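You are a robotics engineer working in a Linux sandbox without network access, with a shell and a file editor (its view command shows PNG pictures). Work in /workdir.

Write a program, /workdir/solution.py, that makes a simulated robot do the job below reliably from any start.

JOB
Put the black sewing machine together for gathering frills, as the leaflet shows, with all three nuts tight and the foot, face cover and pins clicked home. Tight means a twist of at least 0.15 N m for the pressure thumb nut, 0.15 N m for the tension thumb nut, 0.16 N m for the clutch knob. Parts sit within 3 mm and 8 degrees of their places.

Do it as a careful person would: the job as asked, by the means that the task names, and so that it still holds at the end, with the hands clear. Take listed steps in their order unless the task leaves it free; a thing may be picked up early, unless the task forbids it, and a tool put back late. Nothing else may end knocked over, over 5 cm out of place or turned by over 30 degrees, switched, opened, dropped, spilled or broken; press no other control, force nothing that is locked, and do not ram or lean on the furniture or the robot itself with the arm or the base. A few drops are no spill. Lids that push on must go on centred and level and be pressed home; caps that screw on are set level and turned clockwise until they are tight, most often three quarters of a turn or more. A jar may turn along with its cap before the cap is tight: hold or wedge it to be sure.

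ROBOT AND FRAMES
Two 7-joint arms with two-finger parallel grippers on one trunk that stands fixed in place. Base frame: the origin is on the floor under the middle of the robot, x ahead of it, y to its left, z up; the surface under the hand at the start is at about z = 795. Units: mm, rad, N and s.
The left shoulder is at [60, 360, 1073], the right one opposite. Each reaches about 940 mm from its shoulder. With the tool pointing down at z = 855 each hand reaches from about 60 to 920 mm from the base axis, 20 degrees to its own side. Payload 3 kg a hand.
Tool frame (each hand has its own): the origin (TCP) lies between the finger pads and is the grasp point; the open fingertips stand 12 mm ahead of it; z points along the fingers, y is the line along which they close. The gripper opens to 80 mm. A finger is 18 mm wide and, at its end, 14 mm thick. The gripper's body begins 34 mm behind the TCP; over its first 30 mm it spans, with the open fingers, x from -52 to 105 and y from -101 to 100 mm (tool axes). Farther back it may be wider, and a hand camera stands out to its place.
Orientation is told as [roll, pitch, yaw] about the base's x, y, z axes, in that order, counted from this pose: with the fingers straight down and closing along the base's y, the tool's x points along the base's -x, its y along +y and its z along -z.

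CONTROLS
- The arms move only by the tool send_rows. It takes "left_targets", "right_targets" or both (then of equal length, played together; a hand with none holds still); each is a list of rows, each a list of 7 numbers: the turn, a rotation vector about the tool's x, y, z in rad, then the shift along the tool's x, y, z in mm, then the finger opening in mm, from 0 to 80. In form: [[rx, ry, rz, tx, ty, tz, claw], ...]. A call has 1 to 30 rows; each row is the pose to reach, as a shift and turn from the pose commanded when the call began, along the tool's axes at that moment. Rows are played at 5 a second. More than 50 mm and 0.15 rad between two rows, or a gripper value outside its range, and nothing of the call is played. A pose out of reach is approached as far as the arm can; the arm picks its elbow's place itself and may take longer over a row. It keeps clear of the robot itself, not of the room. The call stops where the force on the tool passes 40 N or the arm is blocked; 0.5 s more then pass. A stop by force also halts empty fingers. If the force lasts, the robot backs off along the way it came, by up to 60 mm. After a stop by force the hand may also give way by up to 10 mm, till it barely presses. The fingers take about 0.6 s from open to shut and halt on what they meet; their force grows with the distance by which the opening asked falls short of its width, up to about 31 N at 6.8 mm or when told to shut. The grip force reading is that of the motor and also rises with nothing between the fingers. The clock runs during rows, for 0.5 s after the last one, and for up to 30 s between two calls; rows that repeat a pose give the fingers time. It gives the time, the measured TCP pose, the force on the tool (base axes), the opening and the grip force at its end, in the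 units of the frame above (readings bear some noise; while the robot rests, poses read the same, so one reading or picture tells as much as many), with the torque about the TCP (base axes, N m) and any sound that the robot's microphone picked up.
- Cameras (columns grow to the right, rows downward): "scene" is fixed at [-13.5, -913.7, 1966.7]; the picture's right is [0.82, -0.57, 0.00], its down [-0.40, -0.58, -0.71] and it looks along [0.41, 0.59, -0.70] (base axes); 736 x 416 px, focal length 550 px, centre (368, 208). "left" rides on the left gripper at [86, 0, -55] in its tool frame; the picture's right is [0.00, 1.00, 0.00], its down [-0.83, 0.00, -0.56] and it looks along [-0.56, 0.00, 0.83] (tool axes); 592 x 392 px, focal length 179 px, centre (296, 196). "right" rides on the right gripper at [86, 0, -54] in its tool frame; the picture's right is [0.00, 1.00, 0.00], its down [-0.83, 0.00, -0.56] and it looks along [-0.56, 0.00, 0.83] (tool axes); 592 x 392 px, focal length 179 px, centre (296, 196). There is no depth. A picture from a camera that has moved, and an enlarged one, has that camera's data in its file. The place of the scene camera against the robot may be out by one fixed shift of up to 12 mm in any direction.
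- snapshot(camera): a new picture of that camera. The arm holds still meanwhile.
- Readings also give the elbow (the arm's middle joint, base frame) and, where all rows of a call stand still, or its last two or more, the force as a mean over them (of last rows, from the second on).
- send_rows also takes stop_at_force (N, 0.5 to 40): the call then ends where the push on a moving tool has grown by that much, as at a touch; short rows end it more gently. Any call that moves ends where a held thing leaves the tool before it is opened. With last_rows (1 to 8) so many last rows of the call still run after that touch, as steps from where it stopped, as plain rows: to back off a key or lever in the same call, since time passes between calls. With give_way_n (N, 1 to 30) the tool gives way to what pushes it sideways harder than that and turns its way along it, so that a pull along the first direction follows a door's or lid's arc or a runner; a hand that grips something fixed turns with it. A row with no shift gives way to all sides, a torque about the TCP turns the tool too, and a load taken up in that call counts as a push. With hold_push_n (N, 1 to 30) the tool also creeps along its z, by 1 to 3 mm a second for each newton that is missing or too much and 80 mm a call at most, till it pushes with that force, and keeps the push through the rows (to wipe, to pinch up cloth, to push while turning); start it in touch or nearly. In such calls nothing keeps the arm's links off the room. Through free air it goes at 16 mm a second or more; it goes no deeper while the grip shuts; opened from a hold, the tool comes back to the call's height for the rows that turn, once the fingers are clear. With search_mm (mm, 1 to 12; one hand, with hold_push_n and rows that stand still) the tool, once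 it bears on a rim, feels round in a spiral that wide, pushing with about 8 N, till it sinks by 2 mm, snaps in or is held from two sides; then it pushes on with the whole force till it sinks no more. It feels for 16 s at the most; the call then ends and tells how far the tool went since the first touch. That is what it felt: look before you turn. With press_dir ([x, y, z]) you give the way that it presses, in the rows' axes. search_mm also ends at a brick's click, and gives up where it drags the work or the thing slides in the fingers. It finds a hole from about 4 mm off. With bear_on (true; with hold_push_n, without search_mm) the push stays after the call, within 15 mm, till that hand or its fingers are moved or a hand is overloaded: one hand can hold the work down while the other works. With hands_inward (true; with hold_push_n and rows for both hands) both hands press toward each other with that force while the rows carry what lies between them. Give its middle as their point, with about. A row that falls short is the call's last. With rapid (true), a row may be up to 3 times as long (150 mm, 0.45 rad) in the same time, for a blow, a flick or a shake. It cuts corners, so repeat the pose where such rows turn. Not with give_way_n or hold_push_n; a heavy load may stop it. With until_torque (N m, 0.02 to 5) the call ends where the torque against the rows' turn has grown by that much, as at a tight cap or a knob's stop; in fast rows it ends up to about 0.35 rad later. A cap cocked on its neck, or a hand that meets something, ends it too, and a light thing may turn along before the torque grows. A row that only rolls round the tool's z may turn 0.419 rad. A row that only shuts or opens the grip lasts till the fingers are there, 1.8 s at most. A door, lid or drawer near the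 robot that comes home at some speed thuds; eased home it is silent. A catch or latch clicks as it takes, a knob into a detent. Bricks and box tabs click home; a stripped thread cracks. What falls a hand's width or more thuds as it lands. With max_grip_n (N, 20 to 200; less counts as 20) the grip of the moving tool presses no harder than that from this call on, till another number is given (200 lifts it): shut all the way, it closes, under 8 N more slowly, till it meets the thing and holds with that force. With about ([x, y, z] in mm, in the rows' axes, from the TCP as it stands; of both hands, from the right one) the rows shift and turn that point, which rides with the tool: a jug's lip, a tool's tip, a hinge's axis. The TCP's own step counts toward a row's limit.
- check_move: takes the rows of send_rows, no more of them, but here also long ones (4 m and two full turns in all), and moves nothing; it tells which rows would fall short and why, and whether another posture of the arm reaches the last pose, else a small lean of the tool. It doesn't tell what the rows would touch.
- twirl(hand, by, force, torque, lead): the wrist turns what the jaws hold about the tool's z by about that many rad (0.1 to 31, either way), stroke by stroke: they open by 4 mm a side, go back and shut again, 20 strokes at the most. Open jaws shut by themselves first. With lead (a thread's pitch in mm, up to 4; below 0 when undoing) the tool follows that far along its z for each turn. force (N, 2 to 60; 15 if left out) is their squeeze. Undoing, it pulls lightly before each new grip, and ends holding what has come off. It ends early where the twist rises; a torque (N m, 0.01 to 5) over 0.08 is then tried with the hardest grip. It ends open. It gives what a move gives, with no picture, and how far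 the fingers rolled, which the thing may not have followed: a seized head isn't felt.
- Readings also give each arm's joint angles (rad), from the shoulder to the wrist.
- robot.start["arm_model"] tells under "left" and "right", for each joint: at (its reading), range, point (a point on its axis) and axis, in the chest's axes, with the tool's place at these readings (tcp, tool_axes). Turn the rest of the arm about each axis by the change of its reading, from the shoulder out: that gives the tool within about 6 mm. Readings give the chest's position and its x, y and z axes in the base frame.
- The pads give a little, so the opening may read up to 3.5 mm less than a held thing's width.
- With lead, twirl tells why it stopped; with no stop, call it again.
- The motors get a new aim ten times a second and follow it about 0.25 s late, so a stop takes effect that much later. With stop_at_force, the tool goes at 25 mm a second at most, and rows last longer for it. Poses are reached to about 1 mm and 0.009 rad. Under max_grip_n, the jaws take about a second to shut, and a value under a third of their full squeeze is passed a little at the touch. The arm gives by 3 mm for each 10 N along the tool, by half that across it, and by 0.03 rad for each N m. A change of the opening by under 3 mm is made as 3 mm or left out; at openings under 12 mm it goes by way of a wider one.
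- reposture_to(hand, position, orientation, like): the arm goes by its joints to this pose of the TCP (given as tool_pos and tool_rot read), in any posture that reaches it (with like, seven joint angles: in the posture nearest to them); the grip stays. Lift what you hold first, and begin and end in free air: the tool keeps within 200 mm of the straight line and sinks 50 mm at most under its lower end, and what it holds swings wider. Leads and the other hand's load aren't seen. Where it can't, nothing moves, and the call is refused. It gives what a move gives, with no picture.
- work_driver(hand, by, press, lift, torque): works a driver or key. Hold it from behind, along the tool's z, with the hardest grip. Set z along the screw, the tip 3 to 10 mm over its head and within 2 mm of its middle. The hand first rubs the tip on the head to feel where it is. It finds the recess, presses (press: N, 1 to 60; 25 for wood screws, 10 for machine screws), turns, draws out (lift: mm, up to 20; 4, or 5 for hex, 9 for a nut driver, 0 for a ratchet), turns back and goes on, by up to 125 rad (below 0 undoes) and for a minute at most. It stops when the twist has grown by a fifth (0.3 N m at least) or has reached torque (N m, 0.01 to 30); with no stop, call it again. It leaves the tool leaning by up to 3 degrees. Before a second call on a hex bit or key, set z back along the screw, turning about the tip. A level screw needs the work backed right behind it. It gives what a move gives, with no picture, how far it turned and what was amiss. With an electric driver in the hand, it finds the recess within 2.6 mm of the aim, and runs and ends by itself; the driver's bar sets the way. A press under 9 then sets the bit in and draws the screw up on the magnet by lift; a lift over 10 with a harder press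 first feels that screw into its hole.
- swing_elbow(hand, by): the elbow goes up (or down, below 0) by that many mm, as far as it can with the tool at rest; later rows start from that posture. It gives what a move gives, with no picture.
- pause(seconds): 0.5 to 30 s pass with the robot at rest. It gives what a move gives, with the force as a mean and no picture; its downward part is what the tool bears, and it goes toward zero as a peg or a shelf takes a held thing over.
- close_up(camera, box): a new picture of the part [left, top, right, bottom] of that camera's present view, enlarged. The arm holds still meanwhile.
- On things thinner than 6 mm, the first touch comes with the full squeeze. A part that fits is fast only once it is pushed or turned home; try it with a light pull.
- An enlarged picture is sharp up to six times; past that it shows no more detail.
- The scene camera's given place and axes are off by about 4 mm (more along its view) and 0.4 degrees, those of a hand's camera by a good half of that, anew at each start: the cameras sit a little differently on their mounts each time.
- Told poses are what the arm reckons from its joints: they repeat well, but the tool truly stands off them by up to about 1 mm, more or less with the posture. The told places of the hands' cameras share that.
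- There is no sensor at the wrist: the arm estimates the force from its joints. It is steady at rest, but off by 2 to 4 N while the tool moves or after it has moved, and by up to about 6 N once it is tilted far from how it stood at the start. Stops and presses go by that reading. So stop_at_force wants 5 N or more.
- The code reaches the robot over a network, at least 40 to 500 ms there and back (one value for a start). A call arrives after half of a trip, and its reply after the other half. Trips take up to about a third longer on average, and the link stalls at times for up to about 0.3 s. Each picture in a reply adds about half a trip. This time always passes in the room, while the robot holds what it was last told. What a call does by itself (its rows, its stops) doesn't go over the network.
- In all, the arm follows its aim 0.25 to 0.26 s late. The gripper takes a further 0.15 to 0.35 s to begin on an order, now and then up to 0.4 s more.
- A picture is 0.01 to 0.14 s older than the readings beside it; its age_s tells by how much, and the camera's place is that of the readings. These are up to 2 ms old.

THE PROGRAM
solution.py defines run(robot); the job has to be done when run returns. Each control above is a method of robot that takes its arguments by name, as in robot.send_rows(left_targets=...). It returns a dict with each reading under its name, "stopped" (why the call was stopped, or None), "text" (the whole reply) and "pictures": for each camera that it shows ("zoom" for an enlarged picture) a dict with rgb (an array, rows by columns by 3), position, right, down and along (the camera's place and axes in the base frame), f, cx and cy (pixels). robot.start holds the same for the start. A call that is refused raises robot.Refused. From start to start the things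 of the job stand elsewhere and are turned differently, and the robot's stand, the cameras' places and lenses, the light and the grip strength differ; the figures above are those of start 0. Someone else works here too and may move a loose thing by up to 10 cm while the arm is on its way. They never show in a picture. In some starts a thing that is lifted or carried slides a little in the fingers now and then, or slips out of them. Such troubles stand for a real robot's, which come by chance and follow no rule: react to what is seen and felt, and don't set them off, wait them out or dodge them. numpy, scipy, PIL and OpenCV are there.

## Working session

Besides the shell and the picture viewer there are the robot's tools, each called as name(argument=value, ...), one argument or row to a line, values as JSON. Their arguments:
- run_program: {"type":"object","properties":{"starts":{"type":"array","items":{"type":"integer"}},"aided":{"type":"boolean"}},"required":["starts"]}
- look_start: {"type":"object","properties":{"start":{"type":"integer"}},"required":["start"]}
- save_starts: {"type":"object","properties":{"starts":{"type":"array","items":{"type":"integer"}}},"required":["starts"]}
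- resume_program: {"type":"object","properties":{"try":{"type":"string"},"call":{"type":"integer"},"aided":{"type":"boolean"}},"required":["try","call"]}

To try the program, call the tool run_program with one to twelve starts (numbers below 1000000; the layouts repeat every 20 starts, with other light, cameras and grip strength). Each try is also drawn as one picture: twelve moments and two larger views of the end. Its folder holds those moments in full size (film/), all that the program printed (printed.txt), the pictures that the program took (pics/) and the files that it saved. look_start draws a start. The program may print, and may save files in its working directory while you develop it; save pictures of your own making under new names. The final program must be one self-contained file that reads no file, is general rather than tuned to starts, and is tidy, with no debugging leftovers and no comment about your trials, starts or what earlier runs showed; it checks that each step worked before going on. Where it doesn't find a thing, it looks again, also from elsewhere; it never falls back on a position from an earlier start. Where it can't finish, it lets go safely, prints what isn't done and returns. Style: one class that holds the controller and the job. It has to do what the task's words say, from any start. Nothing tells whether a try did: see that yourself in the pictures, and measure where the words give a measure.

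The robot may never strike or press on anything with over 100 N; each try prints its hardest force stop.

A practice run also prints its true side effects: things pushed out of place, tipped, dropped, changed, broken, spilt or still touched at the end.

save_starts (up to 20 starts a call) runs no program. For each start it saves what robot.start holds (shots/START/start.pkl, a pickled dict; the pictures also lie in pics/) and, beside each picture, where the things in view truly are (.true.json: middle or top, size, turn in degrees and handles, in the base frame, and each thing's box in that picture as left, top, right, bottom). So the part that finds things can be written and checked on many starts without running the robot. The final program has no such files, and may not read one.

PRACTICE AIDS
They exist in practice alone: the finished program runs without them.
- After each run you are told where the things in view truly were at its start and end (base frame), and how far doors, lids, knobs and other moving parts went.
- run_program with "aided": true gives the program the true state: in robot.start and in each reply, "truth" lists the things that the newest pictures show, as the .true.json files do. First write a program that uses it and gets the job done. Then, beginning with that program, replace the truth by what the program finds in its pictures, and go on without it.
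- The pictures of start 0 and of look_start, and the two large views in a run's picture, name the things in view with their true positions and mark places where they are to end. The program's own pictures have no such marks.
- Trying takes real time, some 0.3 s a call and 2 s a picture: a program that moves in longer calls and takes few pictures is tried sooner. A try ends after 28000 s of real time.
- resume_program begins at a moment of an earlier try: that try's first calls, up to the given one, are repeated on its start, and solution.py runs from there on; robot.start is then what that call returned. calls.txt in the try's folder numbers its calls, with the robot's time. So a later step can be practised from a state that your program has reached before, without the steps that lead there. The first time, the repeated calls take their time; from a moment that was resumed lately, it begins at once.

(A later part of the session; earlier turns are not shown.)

```bash
cd /workdir; cat src/a_head.py src/b_const.py src/b_kinds.py src/b_steps.py src/c_motion.py
```

```text
"""Sets up the black sewing machine for gathering frills, in the order of the leaflet.

Units are mm, rad and N. A pose is a 4 x 4 matrix. The machine's frame has its origin in the
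middle of the bed's top, x to the back, y toward the needle end and z up.
"""
from contextlib import contextmanager

import cv2
import numpy as np
from scipy import ndimage
from scipy.optimize import least_squares, linear_sum_assignment
from scipy.spatial.transform import Rotation

X, Y, Z = np.eye(3)
HANDS = ("left", "right")
DOWN = np.diag([-1.0, 1.0, -1.0, 1.0])


def other(hand):
    return HANDS[hand == "left"]


def cheapest(option):
    return option[0]


def ranked(options):
    """The options that are possible, the cheapest first."""
    return sorted((option for option in options if np.isfinite(option[0])), key=cheapest)


def unit(v):
    v = np.asarray(v, float)
    return v / np.linalg.norm(v, axis=-1, keepdims=True)


def shift(x=0.0, y=0.0, z=0.0):
    pose = np.eye(4)
    pose[:3, 3] = x, y, z
    return pose


def turn(axis, degrees):
    return twist([*(unit(axis) * np.radians(degrees)), 0, 0, 0])


def twist(six):
    """The pose with this rotation vector and shift."""
    pose = shift(*six[3:6])
    pose[:3, :3] = Rotation.from_rotvec(np.array(six[:3], float)).as_matrix()
    return pose


def untwist(pose):
    return np.r_[Rotation.from_matrix(pose[:3, :3]).as_rotvec(), pose[:3, 3]]


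def roll_pitch_yaw(pose):
    yaw = np.arctan2(pose[1, 0], pose[0, 0])
    rest = turn(Z, -np.degrees(yaw)) @ pose
    return [float(np.arctan2(-rest[1, 2], rest[1, 1])), float(np.arctan2(-rest[2, 0], rest[0, 0])), float(yaw)]


def inv(pose):
    return np.linalg.inv(pose)


def apply(pose, points):
    return np.asarray(points, float) @ pose[:3, :3].T + pose[:3, 3]


def spread(poses, points):
    """The points (point, 3) as each of the poses carries them (pose, point, 3)."""
    poses = np.reshape(poses, (-1, 4, 4))
    return points @ poses[:, :3, :3].mT + poses[:, None, :3, 3]


def box(x, y, z, frame=np.eye(4)):
    """An obstacle with these spans in the given frame, as its pose and half sizes."""
    spans = np.array([x, y, z], float)
    return frame @ shift(*spans.mean(1)), np.ptp(spans, axis=1) / 2


def camera_pose(picture):
    pose = shift(*picture["position"])
    pose[:3, :3] = Rotation.from_matrix(np.c_[picture["right"], picture["down"], picture["along"]]).as_matrix()
    return pose


def project(view, points):
    local = apply(inv(view["pose"]), points)
    return view["centre"] + view["f"] * local[..., :2] / np.maximum(local[..., 2:], 1)


def sample(view, points, image=None):
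    """What the view shows at these points (rows, columns, 3); not a number outside its picture."""
    pixels = project(view, points).astype(np.float32)
    return cv2.remap(view["rgb"] if image is None else image, pixels, None, cv2.INTER_LINEAR,
                     borderValue=(np.nan,) * 3)


def rays(view):
    """For each pixel of the view, a point on its line of sight, about as far off as the table."""
    pixels = np.dstack(np.meshgrid(*map(np.arange, view["rgb"].shape[1::-1])))
    return apply(view["pose"], 400 * np.dstack([(pixels - view["centre"]) / view["f"], np.ones(pixels.shape[:2])]))


def plane(frame, half, step):
    """A grid of points (x, y, 3) on the frame's xy plane, so far to either side of its origin."""
    x, y = np.meshgrid(*(np.arange(-round(h / step), round(h / step) + 1) * step for h in half), indexing="ij")
    return apply(frame, np.dstack([x, y, 0 * x]))


def vivid(rgb):
    """Colours on a scale that lifts the shadows and counts hue more than brightness."""
    root = np.sqrt(rgb)
    return 2 * root - root.mean(-1, keepdims=True)


def change(view, before):
    """From 0 to 1, how much each pixel has changed since an earlier view from the same place."""
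    then = np.nan_to_num(sample(before, rays(view)))
    gain = np.median((view["rgb"] + 1) / (then + 1), axis=(0, 1))
    now, then = (vivid(cv2.GaussianBlur(np.minimum(rgb, 255 * np.minimum(gain, 1)), (0, 0), 0.8))
                 for rgb in (view["rgb"], gain * then))
    beyond = np.maximum(now - cv2.dilate(then, None), cv2.erode(then, None) - now).max(2)
    return np.clip(beyond / 0.7 - 0.45, 0, 1)


def yellowness(rgb):
    return rgb[..., :2].min(-1) - rgb[..., 2]


def rim(radius, z, count=None):
    """Points on a level circle, each with the direction across it."""
    angle = np.linspace(0, 2 * np.pi, count or int(np.clip(3 * radius, 10, 40)), endpoint=False)
    across = np.c_[np.cos(angle), np.sin(angle), 0 * angle]
    return np.c_[radius * across + z * Z, across]


def outline(corners, z, spacing):
    """Points on a level chain of edges, each with the direction across it."""
    corners, points = np.c_[corners, np.full(len(corners), z)], []
    for a, b in zip(corners, corners[1:]):
        count = max(2, round(np.linalg.norm(b - a) / spacing))
        points += [[*(a + (b - a) * (k + 0.5) / count), *np.cross(unit(b - a), Z)] for k in range(count)]
    return np.array(points)


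def oblong(x, y, z, spacing):
    return outline([(-x, -y), (x, -y), (x, y), (-x, y), (-x, -y)], z, spacing)


def grasp(tip, lean=0):
    """The tool's pose in a part's frame, with the fingertips so high and the hand leaning to -x."""
    return shift(0, 0, tip) @ turn(Y, -lean) @ DOWN @ shift(0, 0, -12)


# The hand as balls (x, y, z, radius) in the tool's frame; FINGER's y counts from the pad's face.
HAND = np.array([(0, y, z, 19) for y in np.linspace(-83, 83, 9) for z in (-52, -70, -86)]
                + [(-40, y, z, 14) for y in (-7, 7) for z in (-54, -70)]
                + [(x, y, z, 15) for x, z in ((93.4, -63.9), (86.6, -68.1)) for y in (-14, 0, 14)]
                + [(55, 0, -85, 13), (0, -92, -105, 17),
                   (0, -65, -120, 13), (0, 70, -130, 25), (0, 0, -135, 46), (0, 0, -170, 46)], float)
FINGER = np.array([(x, 7.3, z, 7.3) for x in (-3, 3) for z in (4.7, -2)]
                  + [(0, 14, -14, 9), (0, 18, -27, 10)], float)

# Obstacles in the machine's frame, as spans of x, y and z.
TABLE, TABLE_FRONT, TABLE_LEFT = -60.3, -262, 640
MACHINE = [((-102, 102), (-193, 193), (TABLE, -5)), ((-90, 90), (-181, 181), (-5, 0)),
           ((-23, 23), (50, 98), (68, 197)), ((-10, 15), (70, 84), (10, 70)),
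           ((-31, -23), (58, 86), (104, 132)), ((-65, -23), (68, 77), (113, 122)),
           ((-13, 13), (61, 87), (190, 204)), ((-5, 5), (69, 79), (190, 238)),
           ((-33, 33), (-165, 60), (122, 183)), ((-16, 16), (-100, 0), (183, 196)),
           ((-40, 40), (-180, -85), (0, 130)), ((-57, -30), (-140, -115), (60, 140)),
           ((-17, 17), (-186, -160), (130, 164)), ((-8, 8), (-233, -160), (139, 155))]
ROOM = [((TABLE_FRONT, 470), (-2000, 662), (-200, TABLE)), ((462, 700), (-2000, 2000), (-800, 2000)),
        ((-2000, 700), (660, 900), (-800, 2000)), ((335, 440), (410, 585), (TABLE, 170)),
        ((180, 470), (-2000, -780), (TABLE, 130))]
# The robot's own platform, mast and head, in the base frame.
STAND = [((-210, 180), (-470, 470), (600, 740)), ((-195, -120), (-38, 38), (740, 1600)),
         ((-215, -15), (-90, 90), (1430, 1650))]

# The gilt diamonds along the bed's front and back edges.
BED_HEIGHT = 800.0
DIAMONDS = np.array([(x, 161.0 - 16.13 * k, 0.0) for x in (-71.5, 71.5) for k in range(15)])

PARK = np.array([0, -0.9, 0, 2.2, 0, 1.8, 0])
USUAL = np.array([0, 0, 0, 2.1, 0, 1.0, -0.8])
# Where each camera stands for the survey of the table, in the machine's frame; then spare places.
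SURVEY = [("right", -140, -160), ("right", -60, -450), ("right", 170, -200), ("left", -140, 90), ("left", -110, 400),
          ("left", 170, 390), ("left", 190, 90)]
SECOND_SURVEY = [("left", -210, 260), ("left", 30, 520), ("left", 290, 250), ("left", 270, -40), ("right", -210, -40),
                 ("right", -200, -340), ("right", 30, -290), ("right", -170, -560), ("right", 30, -580)]
LEAFLET_SLOPE = turn(Y, 29)

# The kinds of parts, each in a frame under its middle (the foot's is under its shank, toes to -x).
# size: half length, half width, height. edges: what shows from above, the plainest first.
# face: where its colour shows. period: the turn after which it looks the same, 0 if it is round.
KINDS = dict(
    case=dict(tip=2, size=(15.3, 15.3, 11), edges=[rim(14.9, 11), rim(11.4, 11)], face=rim(13.2, 11), colour="black"),
    bobbin=dict(tip=2, size=(10, 10, 11.5), edges=[rim(9.9, 11.3), rim(3.2, 11.3)], face=rim(6.5, 11.3), colour="steel"),
    plate=dict(tip=5.5, size=(33.5, 31.5, 14), edges=[oblong(33, 31, 3.5, 7), oblong(15, 3.4, 14, 7)],
               face=oblong(26, 24, 3.5, 10), colour="steel", period=180),
    foot=dict(tip=16, size=(24, 9, 32), face=np.vstack([oblong(2.5, 4.5, 32, 4), oblong(0.5, 6, 3, 4) - np.r_[12 * X, 0, 0, 0]]),
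              edges=[outline([(-6, 8.7), (-23.6, 8.7), (-23.6, 3.2), (-15.8, 3.2), (-15.8, -3.2), (-23.6, -3.2),
                              (-23.6, -8.7), (-6, -8.7)], 3, 2.5), oblong(5.2, 7.1, 32, 2.5)],
              colour="steel", period=360),
    cover=dict(tip=8, size=(61, 22, 23), face=oblong(53, 16, 5.5, 12), colour="steel", period=180,
               edges=[oblong(60.8, 22, 5.5, 9), *(rim(3.2, 5.5, 6) + np.r_[x * X, 0, 0, 0] for x in (-45, 45))]),
    disc=dict(tip=0.5, size=(13, 13, 4), edges=[rim(13.2, 3), rim(4, 4)], face=rim(8.5, 4), colour="steel", tray=True),
    short_spring=dict(tip=2, size=(8, 8, 12), edges=[rim(8.2, 11), rim(6.1, 11)], face=rim(7.2, 11.5), colour="brass"),
    tension_nut=dict(tip=2, size=(13, 13, 13), edges=[rim(12.7, 13), rim(4.3, 13)], face=rim(8.5, 13), colour="brass"),
    long_spring=dict(tip=5, size=(6.7, 6.7, 19), edges=[rim(6.8, 18.3), rim(5.2, 18.3)], face=rim(6, 18.7), colour="steel"),
    pressure_nut=dict(tip=3, size=(12, 12, 16), edges=[rim(11.8, 16), rim(4.2, 16)], face=rim(8, 16), colour="steel"),
    wheel=dict(tip=18.5, size=(65, 65, 27), edges=[rim(55.6, 23.4), rim(61.6, 23.4), rim(17, 27, 14), rim(8.5, 26.3, 14)],
               face=rim(58.6, 23.4), colour="steel"),
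    washer=dict(tip=0.5, size=(15.5, 15.5, 4), edges=[rim(15.3, 4), rim(4.9, 4)], face=rim(10, 4), colour="brass", tray=True),
    knob=dict(tip=2, size=(22.3, 22.3, 17), edges=[rim(20.5, 14.2)], face=np.vstack([rim(17, 14), rim(2, 17)]), colour="steel"),
    pin=dict(tip=46, size=(3, 3, 60), edges=[rim(2.6, 60)], face=rim(1, 60), colour="steel", tray=True),
    felt=dict(tip=0.5, size=(14.3, 14.3, 4), edges=[rim(14.3, 4), rim(3.8, 4)], face=rim(9, 4), colour="red", tray=True),
    reel=dict(tip=24, size=(16, 16, 42), edges=[rim(16, 42), rim(3.9, 41)], face=rim(11, 42), colour="steel"))
TRAY_HEIGHT, TRAY_FLOOR = 16.2, 10
LOOSE = [kind for kind in KINDS if kind != "pin"]
NAMES = {kind + number: kind for kind in KINDS
         for number in ((" 1", " 2") if kind in ("disc", "pin", "felt", "reel") else ("",))}


def rolled(kind):
    """A round part on its side, with its axis along x. It is known by its patch of colour and the bare ground around."""
    r, _, height = KINDS[kind]["size"]
    x, spacing, margin = height / 2, min(3, r), 2.5 + r / 5
    face = np.vstack([oblong(x - 1, r - 1.5, r, spacing)] + [oblong(x / 2, r / 2, r, 2 * spacing)] * (r > 4))
    around = np.vstack([oblong(x + margin, r + margin, r, spacing)] + [rim(x + 1.5, r, 2)] * 2 * (r < 4))
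    return dict(of=kind, tip=r - 3, size=(x, r, 2 * r), face=face, around=around,
                period=180, upright=shift(-x) @ turn(Y, 90 if kind == "pin" else 72) @ shift(-r))


def fallen_foot(side):
    """The foot on one of its sides, or with 0 on its back, with its shank along x."""
    half, top = (5.2, 15) if side else (7.1, 12)
    shank = outline([(-16, -half), (12, -half), (12, half), (-16, half)], top, 2.5)
    sole = outline([(-20, 7 * side), (-20, -19 * side)], 16.9, 2.5) if side else outline([(-20, -8.7), (-20, 8.7)], 26, 2.5)
    toes = outline([(-17, -7 * side), (-17, -19 * side)], 16.9, 2.5) if side else outline([(-17, -8.7), (-17, 8.7)], 12, 2.5)
    return dict(of="foot", tip=4, size=(20, 24, 17.5) if side else (20, 9, 32), edges=[shank, sole, toes], period=360,
                face=oblong(9, 2, top, 4), colour="steel",
                upright=shift(-20) @ turn(Y, 76) @ shift(-8.5) @ turn(Z, 90 * side))


# Toppled parts. of: their kind. upright: the frame that must be set level for them to drop back on their base.
KINDS.update({"lying " + kind: rolled(kind) for kind in
              ("bobbin", "short_spring", "tension_nut", "long_spring", "pressure_nut", "pin", "reel")})
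KINDS.update({f"lying foot {side}": fallen_foot(side) for side in (-1, 0, 1)})


def placed(kind, pose):
    """An entry of the map."""
    return dict(kind=kind, pose=pose, score=1)


def upright(part):
    return KINDS[part["kind"]].get("upright", np.eye(4))


def toppled(name):
    """The kinds that a part can be once it has fallen over."""
    return [kind for kind, model in KINDS.items() if model.get("of") == NAMES[name]]

# The leaflet's steps. seat: the part's pose in the machine, which it enters along its own -z.
# rolls: how it may be turned there. grasps, width: how it is held. meets: how far before its seat
# it comes to the hole or stud. ends: how far before its seat it is let go, pressed or screwed.
# play: by how much it may stop short of that. plainness: how well it shows once it is seated.
FRONT, LEFT, RIGHT = turn(Y, -90), turn(X, -90) @ turn(Z, 90), turn(X, 90) @ turn(Z, 90)
ALL_ROUND = range(0, 360, 30)
TENSION_STUD, PRESSURE_STUD, SHAFT = shift(0, 72.3, 117.7) @ FRONT, shift(0, 74, 0), shift(0, 0, 147.2) @ RIGHT
SOCKETS = shift(0, -17, 0), shift(0, -83.5, 0)
STEPS = {
    "case": dict(seat=shift(0, 138, -19.8), rolls=(-135,), grasps=[grasp(7, 20)], width=30, meets=7, play=4.5),
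    "bobbin": dict(seat=shift(0, 138, -18.3), rolls=(-100, -90), grasps=[grasp(8, 15)], width=19, meets=9.5, play=6),
    "plate": dict(seat=shift(0, 137.8, -4.3), rolls=(-90,), grasps=[grasp(7.5, 15)], width=7, meets=4.3, play=1.3,
                  plainness=0.6),
    "foot": dict(seat=shift(1.2, 78.3, 2.8), rolls=(0,), width=13.5, meets=10, ends=5, play=1.5, click=True,
                 grasps=[shift(-12, 0, 22) @ turn(Y, -lean) @ DOWN for lean in (60, 58)]),
    "cover": dict(seat=shift(0, 93, 133) @ LEFT, rolls=(0, 180), width=17.5, meets=8, play=6, click=True,
                  grasps=[turn(Z, angle) @ grasp(8) for angle in range(0, 180, 30)]),
    "disc 1": dict(seat=TENSION_STUD @ shift(z=30.5), grasps=[grasp(-0.5)], width=25.5, meets=34),
    "disc 2": dict(seat=TENSION_STUD @ shift(z=34.5), grasps=[grasp(-0.5)], width=25.5, meets=30),
    "short_spring": dict(seat=TENSION_STUD @ shift(z=38.5), grasps=[grasp(2)], width=15.5, meets=26),
    "tension_nut": dict(seat=TENSION_STUD @ shift(z=50.5), grasps=[grasp(3)], width=25.7, meets=14, ends=6.5,
                        play=4, screw=True),
    "long_spring": dict(seat=PRESSURE_STUD @ shift(z=203), grasps=[grasp(6)], width=13, meets=34),
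    "pressure_nut": dict(seat=PRESSURE_STUD @ shift(z=222), grasps=[grasp(4)], width=23.5, meets=15, ends=7,
< truncated lines 293-486 >
...dii[:len(HAND) - 2], arm[:, fore], radii[fore]),
                self.ball_gap(np.hstack([arm, body[:, ::3]]), np.r_[radii, body_radii[::3]], far, far_radii),
                self.box_gap(body, body_radii, self.obstacles() if with_hand else self.fixed["stand"])]
        barred = (np.abs(np.atleast_2d(q)[:, None] - self.barred[hand]).max(2) < 0.2).any(1)
        return np.where(barred, -1, np.min(gaps, axis=0))

    def inland(self, hand, q):
        """How far the tool is inside the table's front and left edges, for each posture."""
        x, y, _ = (inv(self.machine) @ self.links(hand, q)[:, 7] @ self.arms[hand]["tool"])[:, :3, 3].T
        return np.minimum(x - TABLE_FRONT, TABLE_LEFT - y)

    def hand_gap(self, hand, way, claw=None, skip=()):
        """How close the hand comes to anything on its way; its fingers may touch the things to skip."""
        poses = way[:1] + [p for a, b in zip(way, way[1:]) for p in self.between(a, b, 15, 0.3)]
        fingers = self.box_gap(*self.hand_balls(hand, poses, claw, load=False), self.obstacles(skip))
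        return min(fingers.min(), self.box_gap(*self.hand_balls(hand, poses, fingers=False), self.obstacles()).min())

    # ---------------------------------------------------------------- planning

    def seeds(self, count):
        return USUAL + self.random.uniform(-1, 1, (count, 7)) * (1.8, 1.2, 1.8, 0.7, 2.4, 1.2, 2.6)

    def posture(self, hand, poses, wide=False):
        """The best posture at the first pose from which the arm can run through the others, and its cost."""
        low, high = self.arms[hand]["limits"]
        start, found = self.joints(hand), np.array(self.found[hand])
        tools = self.links(hand, found)[:, 7] @ self.arms[hand]["tool"]
        alike = np.linalg.norm((tools - poses[0]) * (100, 100, 100, 1), axis=(1, 2)).argsort()[:4]
        seeds = [start, found[alike], self.seeds(32)] + [self.random.uniform(low, high, (300, 7))] * wide
        first, good = self.solve(hand, poses[0], np.vstack(seeds))
        first = q = first[good]
        gap, room = np.full(len(q), np.inf), np.full(len(q), np.inf)
        for pose in [poses[0]] + [p for a, b in zip(poses, poses[1:]) for p in self.between(a, b, 60, 0.5)]:
            if len(q):
                q, good = self.solve(hand, pose, q, 7)
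                gap = np.minimum(gap, np.where(good, self.gap(hand, q, with_hand=False), -np.inf))
                room = np.minimum(room, np.minimum(q - low, high - q).min(1))
        cost = (0.25 * np.linalg.norm((first - start) * (1, 1, 1, 1, 0.7, 0.7, 0.4), axis=1)
                + 0.3 * np.linalg.norm((first - USUAL) * (0.8, 1, 0.8, 0, 0.8, 0, 0.2), axis=1)
                + np.maximum(0, 60 - gap) / 15 + np.maximum(0, 14 - gap) + 8 * np.maximum(0, 0.3 - room)
                + 3 * (first[:, 5] < 0.15))
        cost[(gap < 0) | (room < 0.05)] = np.inf
        if not np.isfinite(cost).any():
            return None, np.inf
        self.found[hand] = self.found[hand][-600:] + [first[cost.argmin()]]
        return first[cost.argmin()], cost.min()

    def slack(self, hand, poses):
        """By how much the stretched arm is longer than it needs to be, for each pose of the tool."""
        x, y, z, _ = (inv(poses) @ np.r_[self.arms[hand]["point"][0], 1]).T
        return 716 - np.hypot(np.hypot(x, y) - 88, z + 210)

    def choose(self, hand, ways, claw=None, skip=(), need=0.6):
        """Of several ways (lists of tool poses) the best one that is clear, as cost, way and first posture."""
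        gaps = np.array([self.hand_gap(hand, way, claw, skip) if self.slack(hand, way).min() > 0 else -np.inf for way in ways])
        best = np.inf, None, None
        for wide in (False, True):
            for k in np.argsort(-gaps)[:40]:
                misses = [untwist(inv(pose) @ ways[k][1 % len(ways[k])]) for pose in self.mishaps[hand]]
                tight = max(0, 20 - gaps[k]) / 6 + 4 * sum(np.abs(miss / (0.4, 0.4, 0.4, 60, 60, 110)).max() < 1 for miss in misses)
                if gaps[k] >= need and tight + 1.2 < best[0]:
                    q, cost = self.posture(hand, ways[k], wide)
                    if cost + tight < best[0]:
                        best = cost + tight, ways[k], q
            if best[0] < 6:
                break
        return best

    @staticmethod
    def between(a, b, step, angle):
        """Poses on the straight way from a to b, b included."""
        way = untwist(inv(a) @ b)
        count = int(max(1, np.ceil(np.linalg.norm(way[3:]) / step), np.ceil(np.linalg.norm(way[:3]) / angle)))
        return [a @ twist(way * k / count) for k in range(1, count + 1)]

    def route(self, hand, goal, over_table):
        """Postures that lead to the goal with straight runs of the joints clear of everything."""
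        def gap(q):
            return np.minimum(self.gap(hand, q), self.inland(hand, q) - 10) if over_table else self.gap(hand, q)

        start = self.joints(hand)
        ends = gap([start, goal])

        def free(a, b):
            q = np.linspace(a, b, int(np.abs(b - a).max() / 0.04) + 2)
            need = [end - 3 + 50 * np.maximum(0, np.abs(q - at).max(1) - 0.1) for end, at in zip(ends, (start, goal))]
            need = np.minimum(20, np.min(need, axis=0))
            return all((gap(q[k::4]) >= need[k::4]).all() for k in (2, 0, 1, 3) if len(q) > k)

        def drawn(q, back, height):
            tool = self.links(hand, q)[0, 7] @ self.arms[hand]["tool"] @ shift(z=-back)
            moved, good = self.solve(hand, shift(z=max(0, height - tool[2, 3])) @ tool, q, 15)
            return moved[0] if good[0] else q

        def shortest(path):
            if len(path) < 3:
                return path
            far = next(k for k in range(len(path) - 1, 0, -1) if k == 1 or free(path[0], path[k]))
            return path[:1] + shortest(path[far:])

        def tightened(path):
            for k in [*range(1, len(path) - 1)] * 3:
                a, b, c = path[k - 1:k + 2]
                pulled = (b + share * (toward - b) for share in (0.6, 0.3) for toward in ((a + c) / 2, a, c))
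                path[k] = next((q for q in pulled if free(a, q) and free(q, c)), b)
            return shortest(path)

        if free(start, goal):
            return [start, goal]
        trees = [[[start]], [[goal]]]
        low, high = self.arms[hand]["limits"] + np.array([[0.1], [-0.1]])
        aims = [drawn(q, 0, 1130) for q in (start, goal, (start + goal) / 2)] + [PARK]
        near = [drawn(q, back, 0) for back in (50, 120) for q in (goal, start, (start + goal) / 2)] * (hand in self.held)
        first = near + aims + self.trail[hand][::-1] + aims
        for k in range(300 if over_table else 900):
            scatter = min(1.2, 0.15 + k / 200)
            aim = first[k] if k < len(first) else np.clip(aims[k % 4] + self.random.normal(0, scatter, 7), low, high)
            if gap(aim)[0] < 20:
                continue
            joined = []
            for tree in trees:
                closest = sorted(tree, key=lambda path: np.linalg.norm(path[-1] - aim))[:2]
                path = next((path for path in closest if free(path[-1], aim)), None)
                if path:
                    tree.append(path + [aim])
                    joined.append(tree[-1])
            if len(joined) == 2:
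                path = shortest(joined[0] + joined[1][-2::-1])
                return tightened(path) if hand in self.held else path
        return None

    # ---------------------------------------------------------------- moving

    def call(self, control, hand, **arguments):
        self.aim.pop(hand, None)
        if control != "send_rows":
            arguments["hand"] = hand
        self.now = getattr(self.robot, control)(**arguments)
        self.heard += str(self.now.get("heard", ""))
        if hand in self.held and self.now[hand + "_opening"] < self.pinch[hand] - 3.5:
            self.let_go(hand, None)
            self.grip(hand, self.pinch[hand] + 5)
            raise RuntimeError("it slipped out of the fingers")
        return self.now

    def plain(self, hand, a, b):
        """Whether reposture_to will run the joints straight from a to b."""
        tools = self.links(hand, np.linspace(a, b, 9))[:, 7] @ self.arms[hand]["tool"]
        places = tools[:, :3, 3]
        upright = (tools[:, :3, :3] @ tools[0, 2, :3])[:, 2].min() > np.cos(np.radians(16))
        return (np.linalg.norm(places - np.linspace(places[0], places[-1], 9), axis=1).max() < 120
                and places[:, 2].min() > places[[0, -1], 2].min() - 30 and np.abs(b - a)[:6].max() < 1.6
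                and (upright or not len(self.load[hand])))

    def travel(self, hand, goal):
        """Takes the arm to the posture through free air, with the other arm out of the way."""
        self.withdraw(hand)
        if goal is not PARK:
            self.park(other(hand))
        for _ in range(4):
            path = hand in self.held and self.route(hand, goal, True) or self.route(hand, goal, False)
            if path is None:
                return False
            self.trail[hand] = [] if goal is PARK else (self.trail[hand] + path)[-12:]
            if all(self.run_joints(hand, a, b, b is goal) for a, b in zip(path, path[1:])):
                return True
        return False

    def run_joints(self, hand, a, b, last):
        """Runs the joints straight from a to b, piece by piece; tells whether the arm followed."""
        longest = np.inf
        while (rest := np.abs(b - a).max()) > 1e-6:
            share = next(k for k in min(1, longest / rest) * 0.85 ** np.arange(40) if self.plain(hand, a, a + (b - a) * k))
            q = a + (b - a) * share
            pose = self.links(hand, q)[0, 7] @ self.arms[hand]["tool"]
            try:
                self.call("reposture_to", hand, position=pose[:3, 3].tolist(),
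                          orientation=roll_pitch_yaw(pose @ DOWN), like=q.tolist())
            except self.robot.Refused:
                if share * rest > 0.4:
                    longest = 0.7 * share * rest
                    continue
                if not self.may_go(hand, pose, min(10, self.gap(hand, [a, q]).min() - 5)):
                    self.bar(hand, q)
                    return False
                self.move(hand, self.slant(hand) @ pose, 15)
            a = q
            if self.now["stopped"]:
                self.bar(hand, a)
                raise RuntimeError(f"the {hand} arm was stopped on its way")
            self.aim[hand] = pose
            if np.abs(self.joints(hand) - a).max() > 0.5 and not (last and np.abs(b - a).max() <= 1e-6):
                self.bar(hand, a)
                return False
        return True

    def bar(self, hand, q):
        """Keeps later plans away from a posture that the arm did not take as asked."""
        if np.abs(q - PARK).max() > 0.25:
            self.barred[hand] = np.vstack([self.barred[hand][-7:], q])

    def mishap(self, hand, what):
        """Ends the present attempt, and lets later plans prefer other poses of this hand."""
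        self.mishaps[hand] = self.mishaps[hand][-5:] + [self.tool(hand)]
        self.bar(hand, (self.trail[hand] or [PARK])[-1])
        raise RuntimeError(f"the {hand} hand {what}")

    def withdraw(self, hand):
        """Backs the hand out of a tight place by the way that it came in, without turning it."""
        while self.exits[hand]:
            place = self.exits[hand].pop()[:3, 3]
            if not any(self.slide(hand, place - self.tool(hand)[:3, 3], step, stop_at_force=25) for step in (8, 3)):
                raise RuntimeError(f"the {hand} hand is caught")

    def may_go(self, hand, pose, need=10):
        """Whether the tool can go straight to the pose and keep so far from everything."""
        q = self.joints(hand)
        for between in self.between(self.tool(hand), pose, 25, 0.3):
            q, good = self.solve(hand, between, q, 8)
            if not good[0] or self.gap(hand, q)[0] < need or self.slack(hand, between) < 0:
                return False
        return True

    def park(self, hand):
        if np.abs(self.joints(hand) - PARK).max() > 0.3 and not self.travel(hand, PARK):
            raise RuntimeError(f"the {hand} arm has no free way back")

    def play(self, hand, rows, **options):
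        """Sends rows (turn and shift) and keeps track of the pose that the arm is told to hold."""
        here = self.aim.get(hand, self.told(hand))
        targets = [[*map(float, row), self.claw[hand]] for row in rows]
        stopped = self.call("send_rows", hand, **{hand + "_targets": targets}, **options)["stopped"]
        way = np.array(rows[-1], float)
        if "out of reach" in self.now["text"] and np.linalg.norm((here @ twist(way) - self.told(hand))[:3, 3]) > 4:
            self.mishap(hand, "fell short")
        if stopped and "row's line" in stopped and way[3:].any():
            way *= (inv(here) @ self.told(hand))[:3, 3] @ way[3:] / (way[3:] @ way[3:])
        elif stopped or "hold_push_n" in options:
            return not stopped
        self.aim[hand] = here @ twist(way)
        return not stopped

    def move(self, hand, pose, step=30, **options):
        """Moves the tool straight to the pose; tells whether it got there without a stop."""
        here = self.aim.get(hand, self.told(hand))
        rows = [untwist(inv(here) @ p) for p in self.between(here, inv(self.slant(hand)) @ pose, step, 0.12)]
        return self.play(hand, rows[:30], **options) and (len(rows) <= 30 or self.move(hand, pose, step, **options))

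    def slide(self, hand, vector, step=30, **options):
        """Shifts the tool by the vector, in rows of so many mm; tells whether it got there without a stop."""
        return self.move(hand, shift(*vector) @ self.slant(hand) @ self.aim.get(hand, self.told(hand)), step, **options)

    def reach(self, hand, pose, step=30, **options):
        """Moves the tool to the pose and takes out what it then misses by."""
        if not self.move(hand, pose, step, **options):
            self.mishap(hand, "met something")
        miss = untwist(inv(self.tool(hand)) @ pose)
        size = np.linalg.norm(miss * (50, 50, 50, 1, 1, 1))
        if size > 5:
            self.mishap(hand, "fell short")
        if size > 0.25:
            self.play(hand, [miss])

    def press(self, hand, way, force, rows=10, **options):
        """Presses along the way with this force for so many rows."""
        way = self.tool(hand)[:3, :3].T @ way
        self.play(hand, np.zeros((rows, 6)), hold_push_n=force, press_dir=way.tolist(), **options)

    def grip(self, hand, claw):
        """Sets the opening of the fingers, which may first have to come off the table; gives what it then is."""
        self.claw[hand] = float(claw)
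        if not self.play(hand, np.zeros((2, 6))):
            self.slide(hand, -self.tool(hand)[:3, 2])
            self.play(hand, np.zeros((2, 6)))
        return self.now[hand + "_opening"]
```

```bash
cd /workdir; sed -n 18,41p src/b_steps.py; sed -n 1,175p src/c_motion.py
```

```text
                  grasps=[turn(Z, angle) @ grasp(8) for angle in range(0, 180, 30)]),
    "disc 1": dict(seat=TENSION_STUD @ shift(z=30.5), grasps=[grasp(-0.5)], width=25.5, meets=34),
    "disc 2": dict(seat=TENSION_STUD @ shift(z=34.5), grasps=[grasp(-0.5)], width=25.5, meets=30),
    "short_spring": dict(seat=TENSION_STUD @ shift(z=38.5), grasps=[grasp(2)], width=15.5, meets=26),
    "tension_nut": dict(seat=TENSION_STUD @ shift(z=50.5), grasps=[grasp(3)], width=25.7, meets=14, ends=6.5,
                        play=4, screw=True),
    "long_spring": dict(seat=PRESSURE_STUD @ shift(z=203), grasps=[grasp(6)], width=13, meets=34),
    "pressure_nut": dict(seat=PRESSURE_STUD @ shift(z=222), grasps=[grasp(4)], width=23.5, meets=15, ends=7,
                         play=4, screw=True),
    "wheel": dict(seat=SHAFT @ shift(z=185), grasps=[grasp(18.5)], width=33, meets=28),
    "washer": dict(seat=SHAFT @ shift(z=213), grasps=[grasp(0.5)], width=30.5, meets=19),
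    "knob": dict(seat=SHAFT @ shift(z=217), grasps=[grasp(3)], width=41.5, meets=15, ends=8.4, play=3.5, screw=True),
    "pin 1": dict(seat=SOCKETS[0] @ shift(z=183), grasps=[grasp(46)], width=5.2, meets=12, play=9, click=True),
    "pin 2": dict(seat=SOCKETS[1] @ shift(z=183), grasps=[grasp(46)], width=5.2, meets=12, play=9, click=True),
    "felt 1": dict(seat=SOCKETS[0] @ shift(z=195), grasps=[grasp(-0.5)], width=28, meets=48, ends=13, drop=True),
    "felt 2": dict(seat=SOCKETS[1] @ shift(z=195), grasps=[grasp(-0.5)], width=28, meets=48, ends=13, drop=True),
    "reel 1": dict(seat=SOCKETS[0] @ shift(z=199), grasps=[grasp(24)], width=30.5, meets=44),
    "reel 2": dict(seat=SOCKETS[1] @ shift(z=199), grasps=[grasp(24)], width=30.5, meets=44)}
HOVER = 80
# Where the foot can be stood on the bed to be taken anew from the front.
BED_SPOTS = [shift(-76, y, 0) @ turn(Z, yaw) for y, yaw in ((172, -10), (160, -25), (165, 10), (140, 0), (120, 0), (40, 0),
                                                           (20, -15), (0, 15), (-20, -15), (-35, 0))]
# Where no part is put down: before the needle and under the hand wheel.
WORKING_ROOM = [((-200, -100), (50, 105), (TABLE, 0)), ((-70, 70), (-240, -190), (TABLE, 0))]


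class SewingMachineJob:
    """The controller of both arms, their eyes, and the job."""

    def __init__(self, robot):
        self.robot = robot
        self.now = robot.start
        self.random = np.random.default_rng(0)
        self.arms = {hand: self.read_arm(hand) for hand in HANDS}
        self.claw = {hand: 80.0 for hand in HANDS}
        self.load = {hand: np.zeros((0, 4)) for hand in HANDS}
        self.mount = {hand: np.eye(4) for hand in HANDS}
        self.bias = {hand: np.zeros(7) for hand in HANDS}
        self.lens = {hand: inv(self.tool(hand)) @ camera_pose(self.now["pictures"][hand]) for hand in HANDS}
        self.doubt = {hand: 0 for hand in HANDS}
        self.machine = None
        self.fixed = dict(stand=[box(*spans) for spans in STAND])
        self.parts = {}
        self.tray = None
        self.overviews = []
        self.last_seen = {}
        self.held = {}
        self.done = []
        self.heard = ""
        self.aim = {}
        self.trail = {hand: [] for hand in HANDS}
        self.found = {hand: [PARK] for hand in HANDS}
        self.barred = {hand: np.zeros((0, 7)) for hand in HANDS}
        self.mishaps = {hand: [] for hand in HANDS}
        self.exits = {hand: [] for hand in HANDS}
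        self.pinch = {}
        self.shunned = []
        self.refuted = []
        self.doubted = []
        self.taken = {}
        self.resumed = set()

    # ---------------------------------------------------------------- kinematics

    def read_arm(self, hand):
        """The arm's joints, and balls that cover its links, in the posture of the start."""
        model, chest = self.now["arm_model"][hand], np.array(self.now["chest position"])
        point, axis = model["point"] + chest, unit(model["axis"])
        tool = shift(*(model["tcp"] + chest))
        tool[:3, :3] = Rotation.from_matrix(np.array(model["tool_axes"]).T).as_matrix()
        shoulder, upper, elbow, wrist = point[0], point[2], point[3], point[4]
        forearm = axis[4] * np.sign(axis[4] @ (wrist - elbow))
        inner = axis[5] * (1 if hand == "right" else -1)
        balls = [(0, shoulder - Z * d, 70) for d in (90, 170, 250)]
        balls += [(2, shoulder + axis[1] * d, 62) for d in (-60, 60)]
        balls += [(2, shoulder + (upper - shoulder) * k, 60) for k in (0.3, 0.55, 0.8)]
        balls += [(3, elbow + axis[3] * d, 60) for d in (-55, 0, 55)]
        balls += [(4, wrist - forearm * d, 58) for d in (350, 280, 215)]
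        balls += [(5, wrist - forearm * d + inner * 70, 36) for d in (160, 110, 60)]
        balls += [(5, wrist + inner * d, 50) for d in (0, 40, 75)]
        balls += [(6, apply(tool, (0, 0, z)), 47) for z in (-205, -240)]
        cross = np.array([np.cross(np.eye(3), a) for a in axis])
        link, middle, radius = map(np.array, zip(*balls))
        return dict(at=np.array(model["at"]), limits=np.array(model["range"]).T, point=point, axis=axis,
                    cross=cross, tool=tool, link=link, middle=middle, radius=radius)

    def links(self, hand, q):
        """For each of the postures q, how its eight links stand against the start."""
        arm = self.arms[hand]
        angle = (np.atleast_2d(q) - arm["at"])[..., None, None]
        rot = np.eye(3) + np.sin(angle) * arm["cross"] + (1 - np.cos(angle)) * (arm["cross"] @ arm["cross"])
        links = np.tile(np.eye(4), (len(rot), 8, 1, 1))
        links[:, 1:, :3, :3] = rot
        links[:, 1:, :3, 3] = arm["point"] - (rot @ arm["point"][..., None])[..., 0]
        for i in range(2, 8):
            links[:, i] = links[:, i - 1] @ links[:, i]
        return links

    def solve(self, hand, pose, seeds, rounds=40):
        """Postures near the seeds that put the tool at the pose, and which of them truly do."""
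        arm, q = self.arms[hand], np.array(seeds, float, ndmin=2)
        low, high = arm["limits"]
        for k in range(rounds):
            links = self.links(hand, q)
            tool = links[:, 7] @ arm["tool"]
            axis = (links[:, :7, :3, :3] @ arm["axis"][..., None])[..., 0]
            point = (links[:, :7, :3, :3] @ arm["point"][..., None])[..., 0] + links[:, :7, :3, 3]
            miss = np.c_[(pose[..., :3, 3] - tool[:, :3, 3]) / 300,
                         Rotation.from_matrix(pose[..., :3, :3] @ tool[:, :3, :3].mT).as_rotvec()]
            jacobian = np.concatenate([np.cross(axis, tool[:, None, :3, 3] - point) / 300, axis], 2).mT
            inverse = jacobian.mT @ np.linalg.inv(jacobian @ jacobian.mT + 1e-3 * np.eye(6))
            step = (inverse @ miss[..., None])[..., 0]
            if k < rounds - 4:
                inward = 0.5 * (np.maximum(0, low + 0.45 - q) - np.maximum(0, q - high + 0.45))
                step += inward - (inverse @ jacobian @ inward[..., None])[..., 0]
            q = np.clip(q + step / np.maximum(1, np.abs(step).max(1, keepdims=True) / 0.5), low, high)
        return q, np.abs(miss).max(1) < 0.004

    def joints(self, hand):
        return np.array(self.now[hand + "_joint angles"])

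    def screws(self, hand):
        """For each joint, the twist that the hand gets from a turn of it in the present posture."""
        arm, links = self.arms[hand], self.links(hand, self.joints(hand))[0, :7]
        axis = (links[:, :3, :3] @ arm["axis"][..., None])[..., 0]
        point = (links[:, :3, :3] @ arm["point"][..., None])[..., 0] + links[:, :3, 3]
        return np.c_[axis, np.cross(point, axis)]

    def slant(self, hand):
        """What turns a pose that the arm tells into the true one."""
        return twist(self.bias[hand] @ self.screws(hand))

    def told(self, hand):
        pose = shift(*self.now[hand + "_tool_pos"])
        pose[:3, :3] = Rotation.from_euler("xyz", self.now[hand + "_tool_rot"]).as_matrix()
        return pose @ DOWN

    def tool(self, hand):
        return self.slant(hand) @ self.told(hand)

    # ---------------------------------------------------------------- keeping clear

    def obstacles(self, skip=()):
        boxes = [b for name, boxes in self.fixed.items() if name not in skip for b in boxes]
        return boxes + [self.part_box(part) for name, part in self.parts.items() if name not in skip]

    @contextmanager
    def supposing(self, **changes):
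        """For a while, parts stand elsewhere in the map, or with None are gone from it."""
        parts = self.parts
        self.parts = {name: part for name, part in {**parts, **changes}.items() if part}
        try:
            yield
        finally:
            self.parts = parts

    @staticmethod
    def part_box(part):
        x, y, z = KINDS[part["kind"]]["size"]
        return box((-x, 8 if part["kind"] == "foot" else x), (-y, y), (0, z), part["pose"])

    @staticmethod
    def box_gap(middles, radii, boxes):
        """The least gap between balls (posture, ball, 3) and boxes, for each posture."""
        gap = np.full(len(middles), np.inf)
        for pose, half in boxes:
            out = np.abs((middles - pose[:3, 3]) @ pose[:3, :3]) - half
            apart = np.sqrt((np.maximum(out, 0) ** 2).sum(2)) + np.minimum(out.max(2), 0)
            gap = np.minimum(gap, (apart - radii).min(1))
        return gap

    @staticmethod
    def ball_gap(middles, radii, others, other_radii):
        apart = np.linalg.norm(middles[:, :, None] - others[:, None], axis=3)
        return (apart - radii[:, None] - other_radii).min((1, 2))

    def hand_balls(self, hand, tools, claw=None, fingers=True, load=True):
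        """Middles (pose, ball, 3) and radii of the hand and its load at these tool poses."""
        finger = FINGER + (0, (self.claw[hand] if claw is None else claw) / 2, 0, 0)
        balls = np.vstack([HAND] + [finger, finger * (1, -1, 1, 1)] * fingers + [self.load[hand]] * (fingers and load))
        return spread(tools, balls[:, :3]), balls[:, 3]

    def arm_balls(self, hand, q):
        arm, links = self.arms[hand], self.links(hand, q)
        moved = links[:, arm["link"]]
        middles = (moved[..., :3, :3] @ arm["middle"][..., None])[..., 0] + moved[..., :3, 3]
        return middles, arm["radius"], links[:, 7] @ arm["tool"]

    def gap(self, hand, q, with_hand=True):
        """How far the arm is from the room, the other arm and itself, for each posture."""
        link = self.arms[hand]["link"]
        arm, radii, tools = self.arm_balls(hand, q)
        body, body_radii = self.hand_balls(hand, tools, fingers=with_hand)
        far, far_radii, far_tool = self.arm_balls(other(hand), self.joints(other(hand)) if with_hand else PARK)
        far_body, far_body_radii = self.hand_balls(other(hand), far_tool)
        far = np.hstack([far, far_body[:, ::3]])
        far_radii = np.r_[far_radii + 25 * (link > 0), far_body_radii[::3] + 40]
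        outer = np.hstack([arm[:, link >= 5], body]), np.r_[radii[link >= 5], body_radii]
        fore = (link == 4) | (link == 5) & (radii < 40)
```

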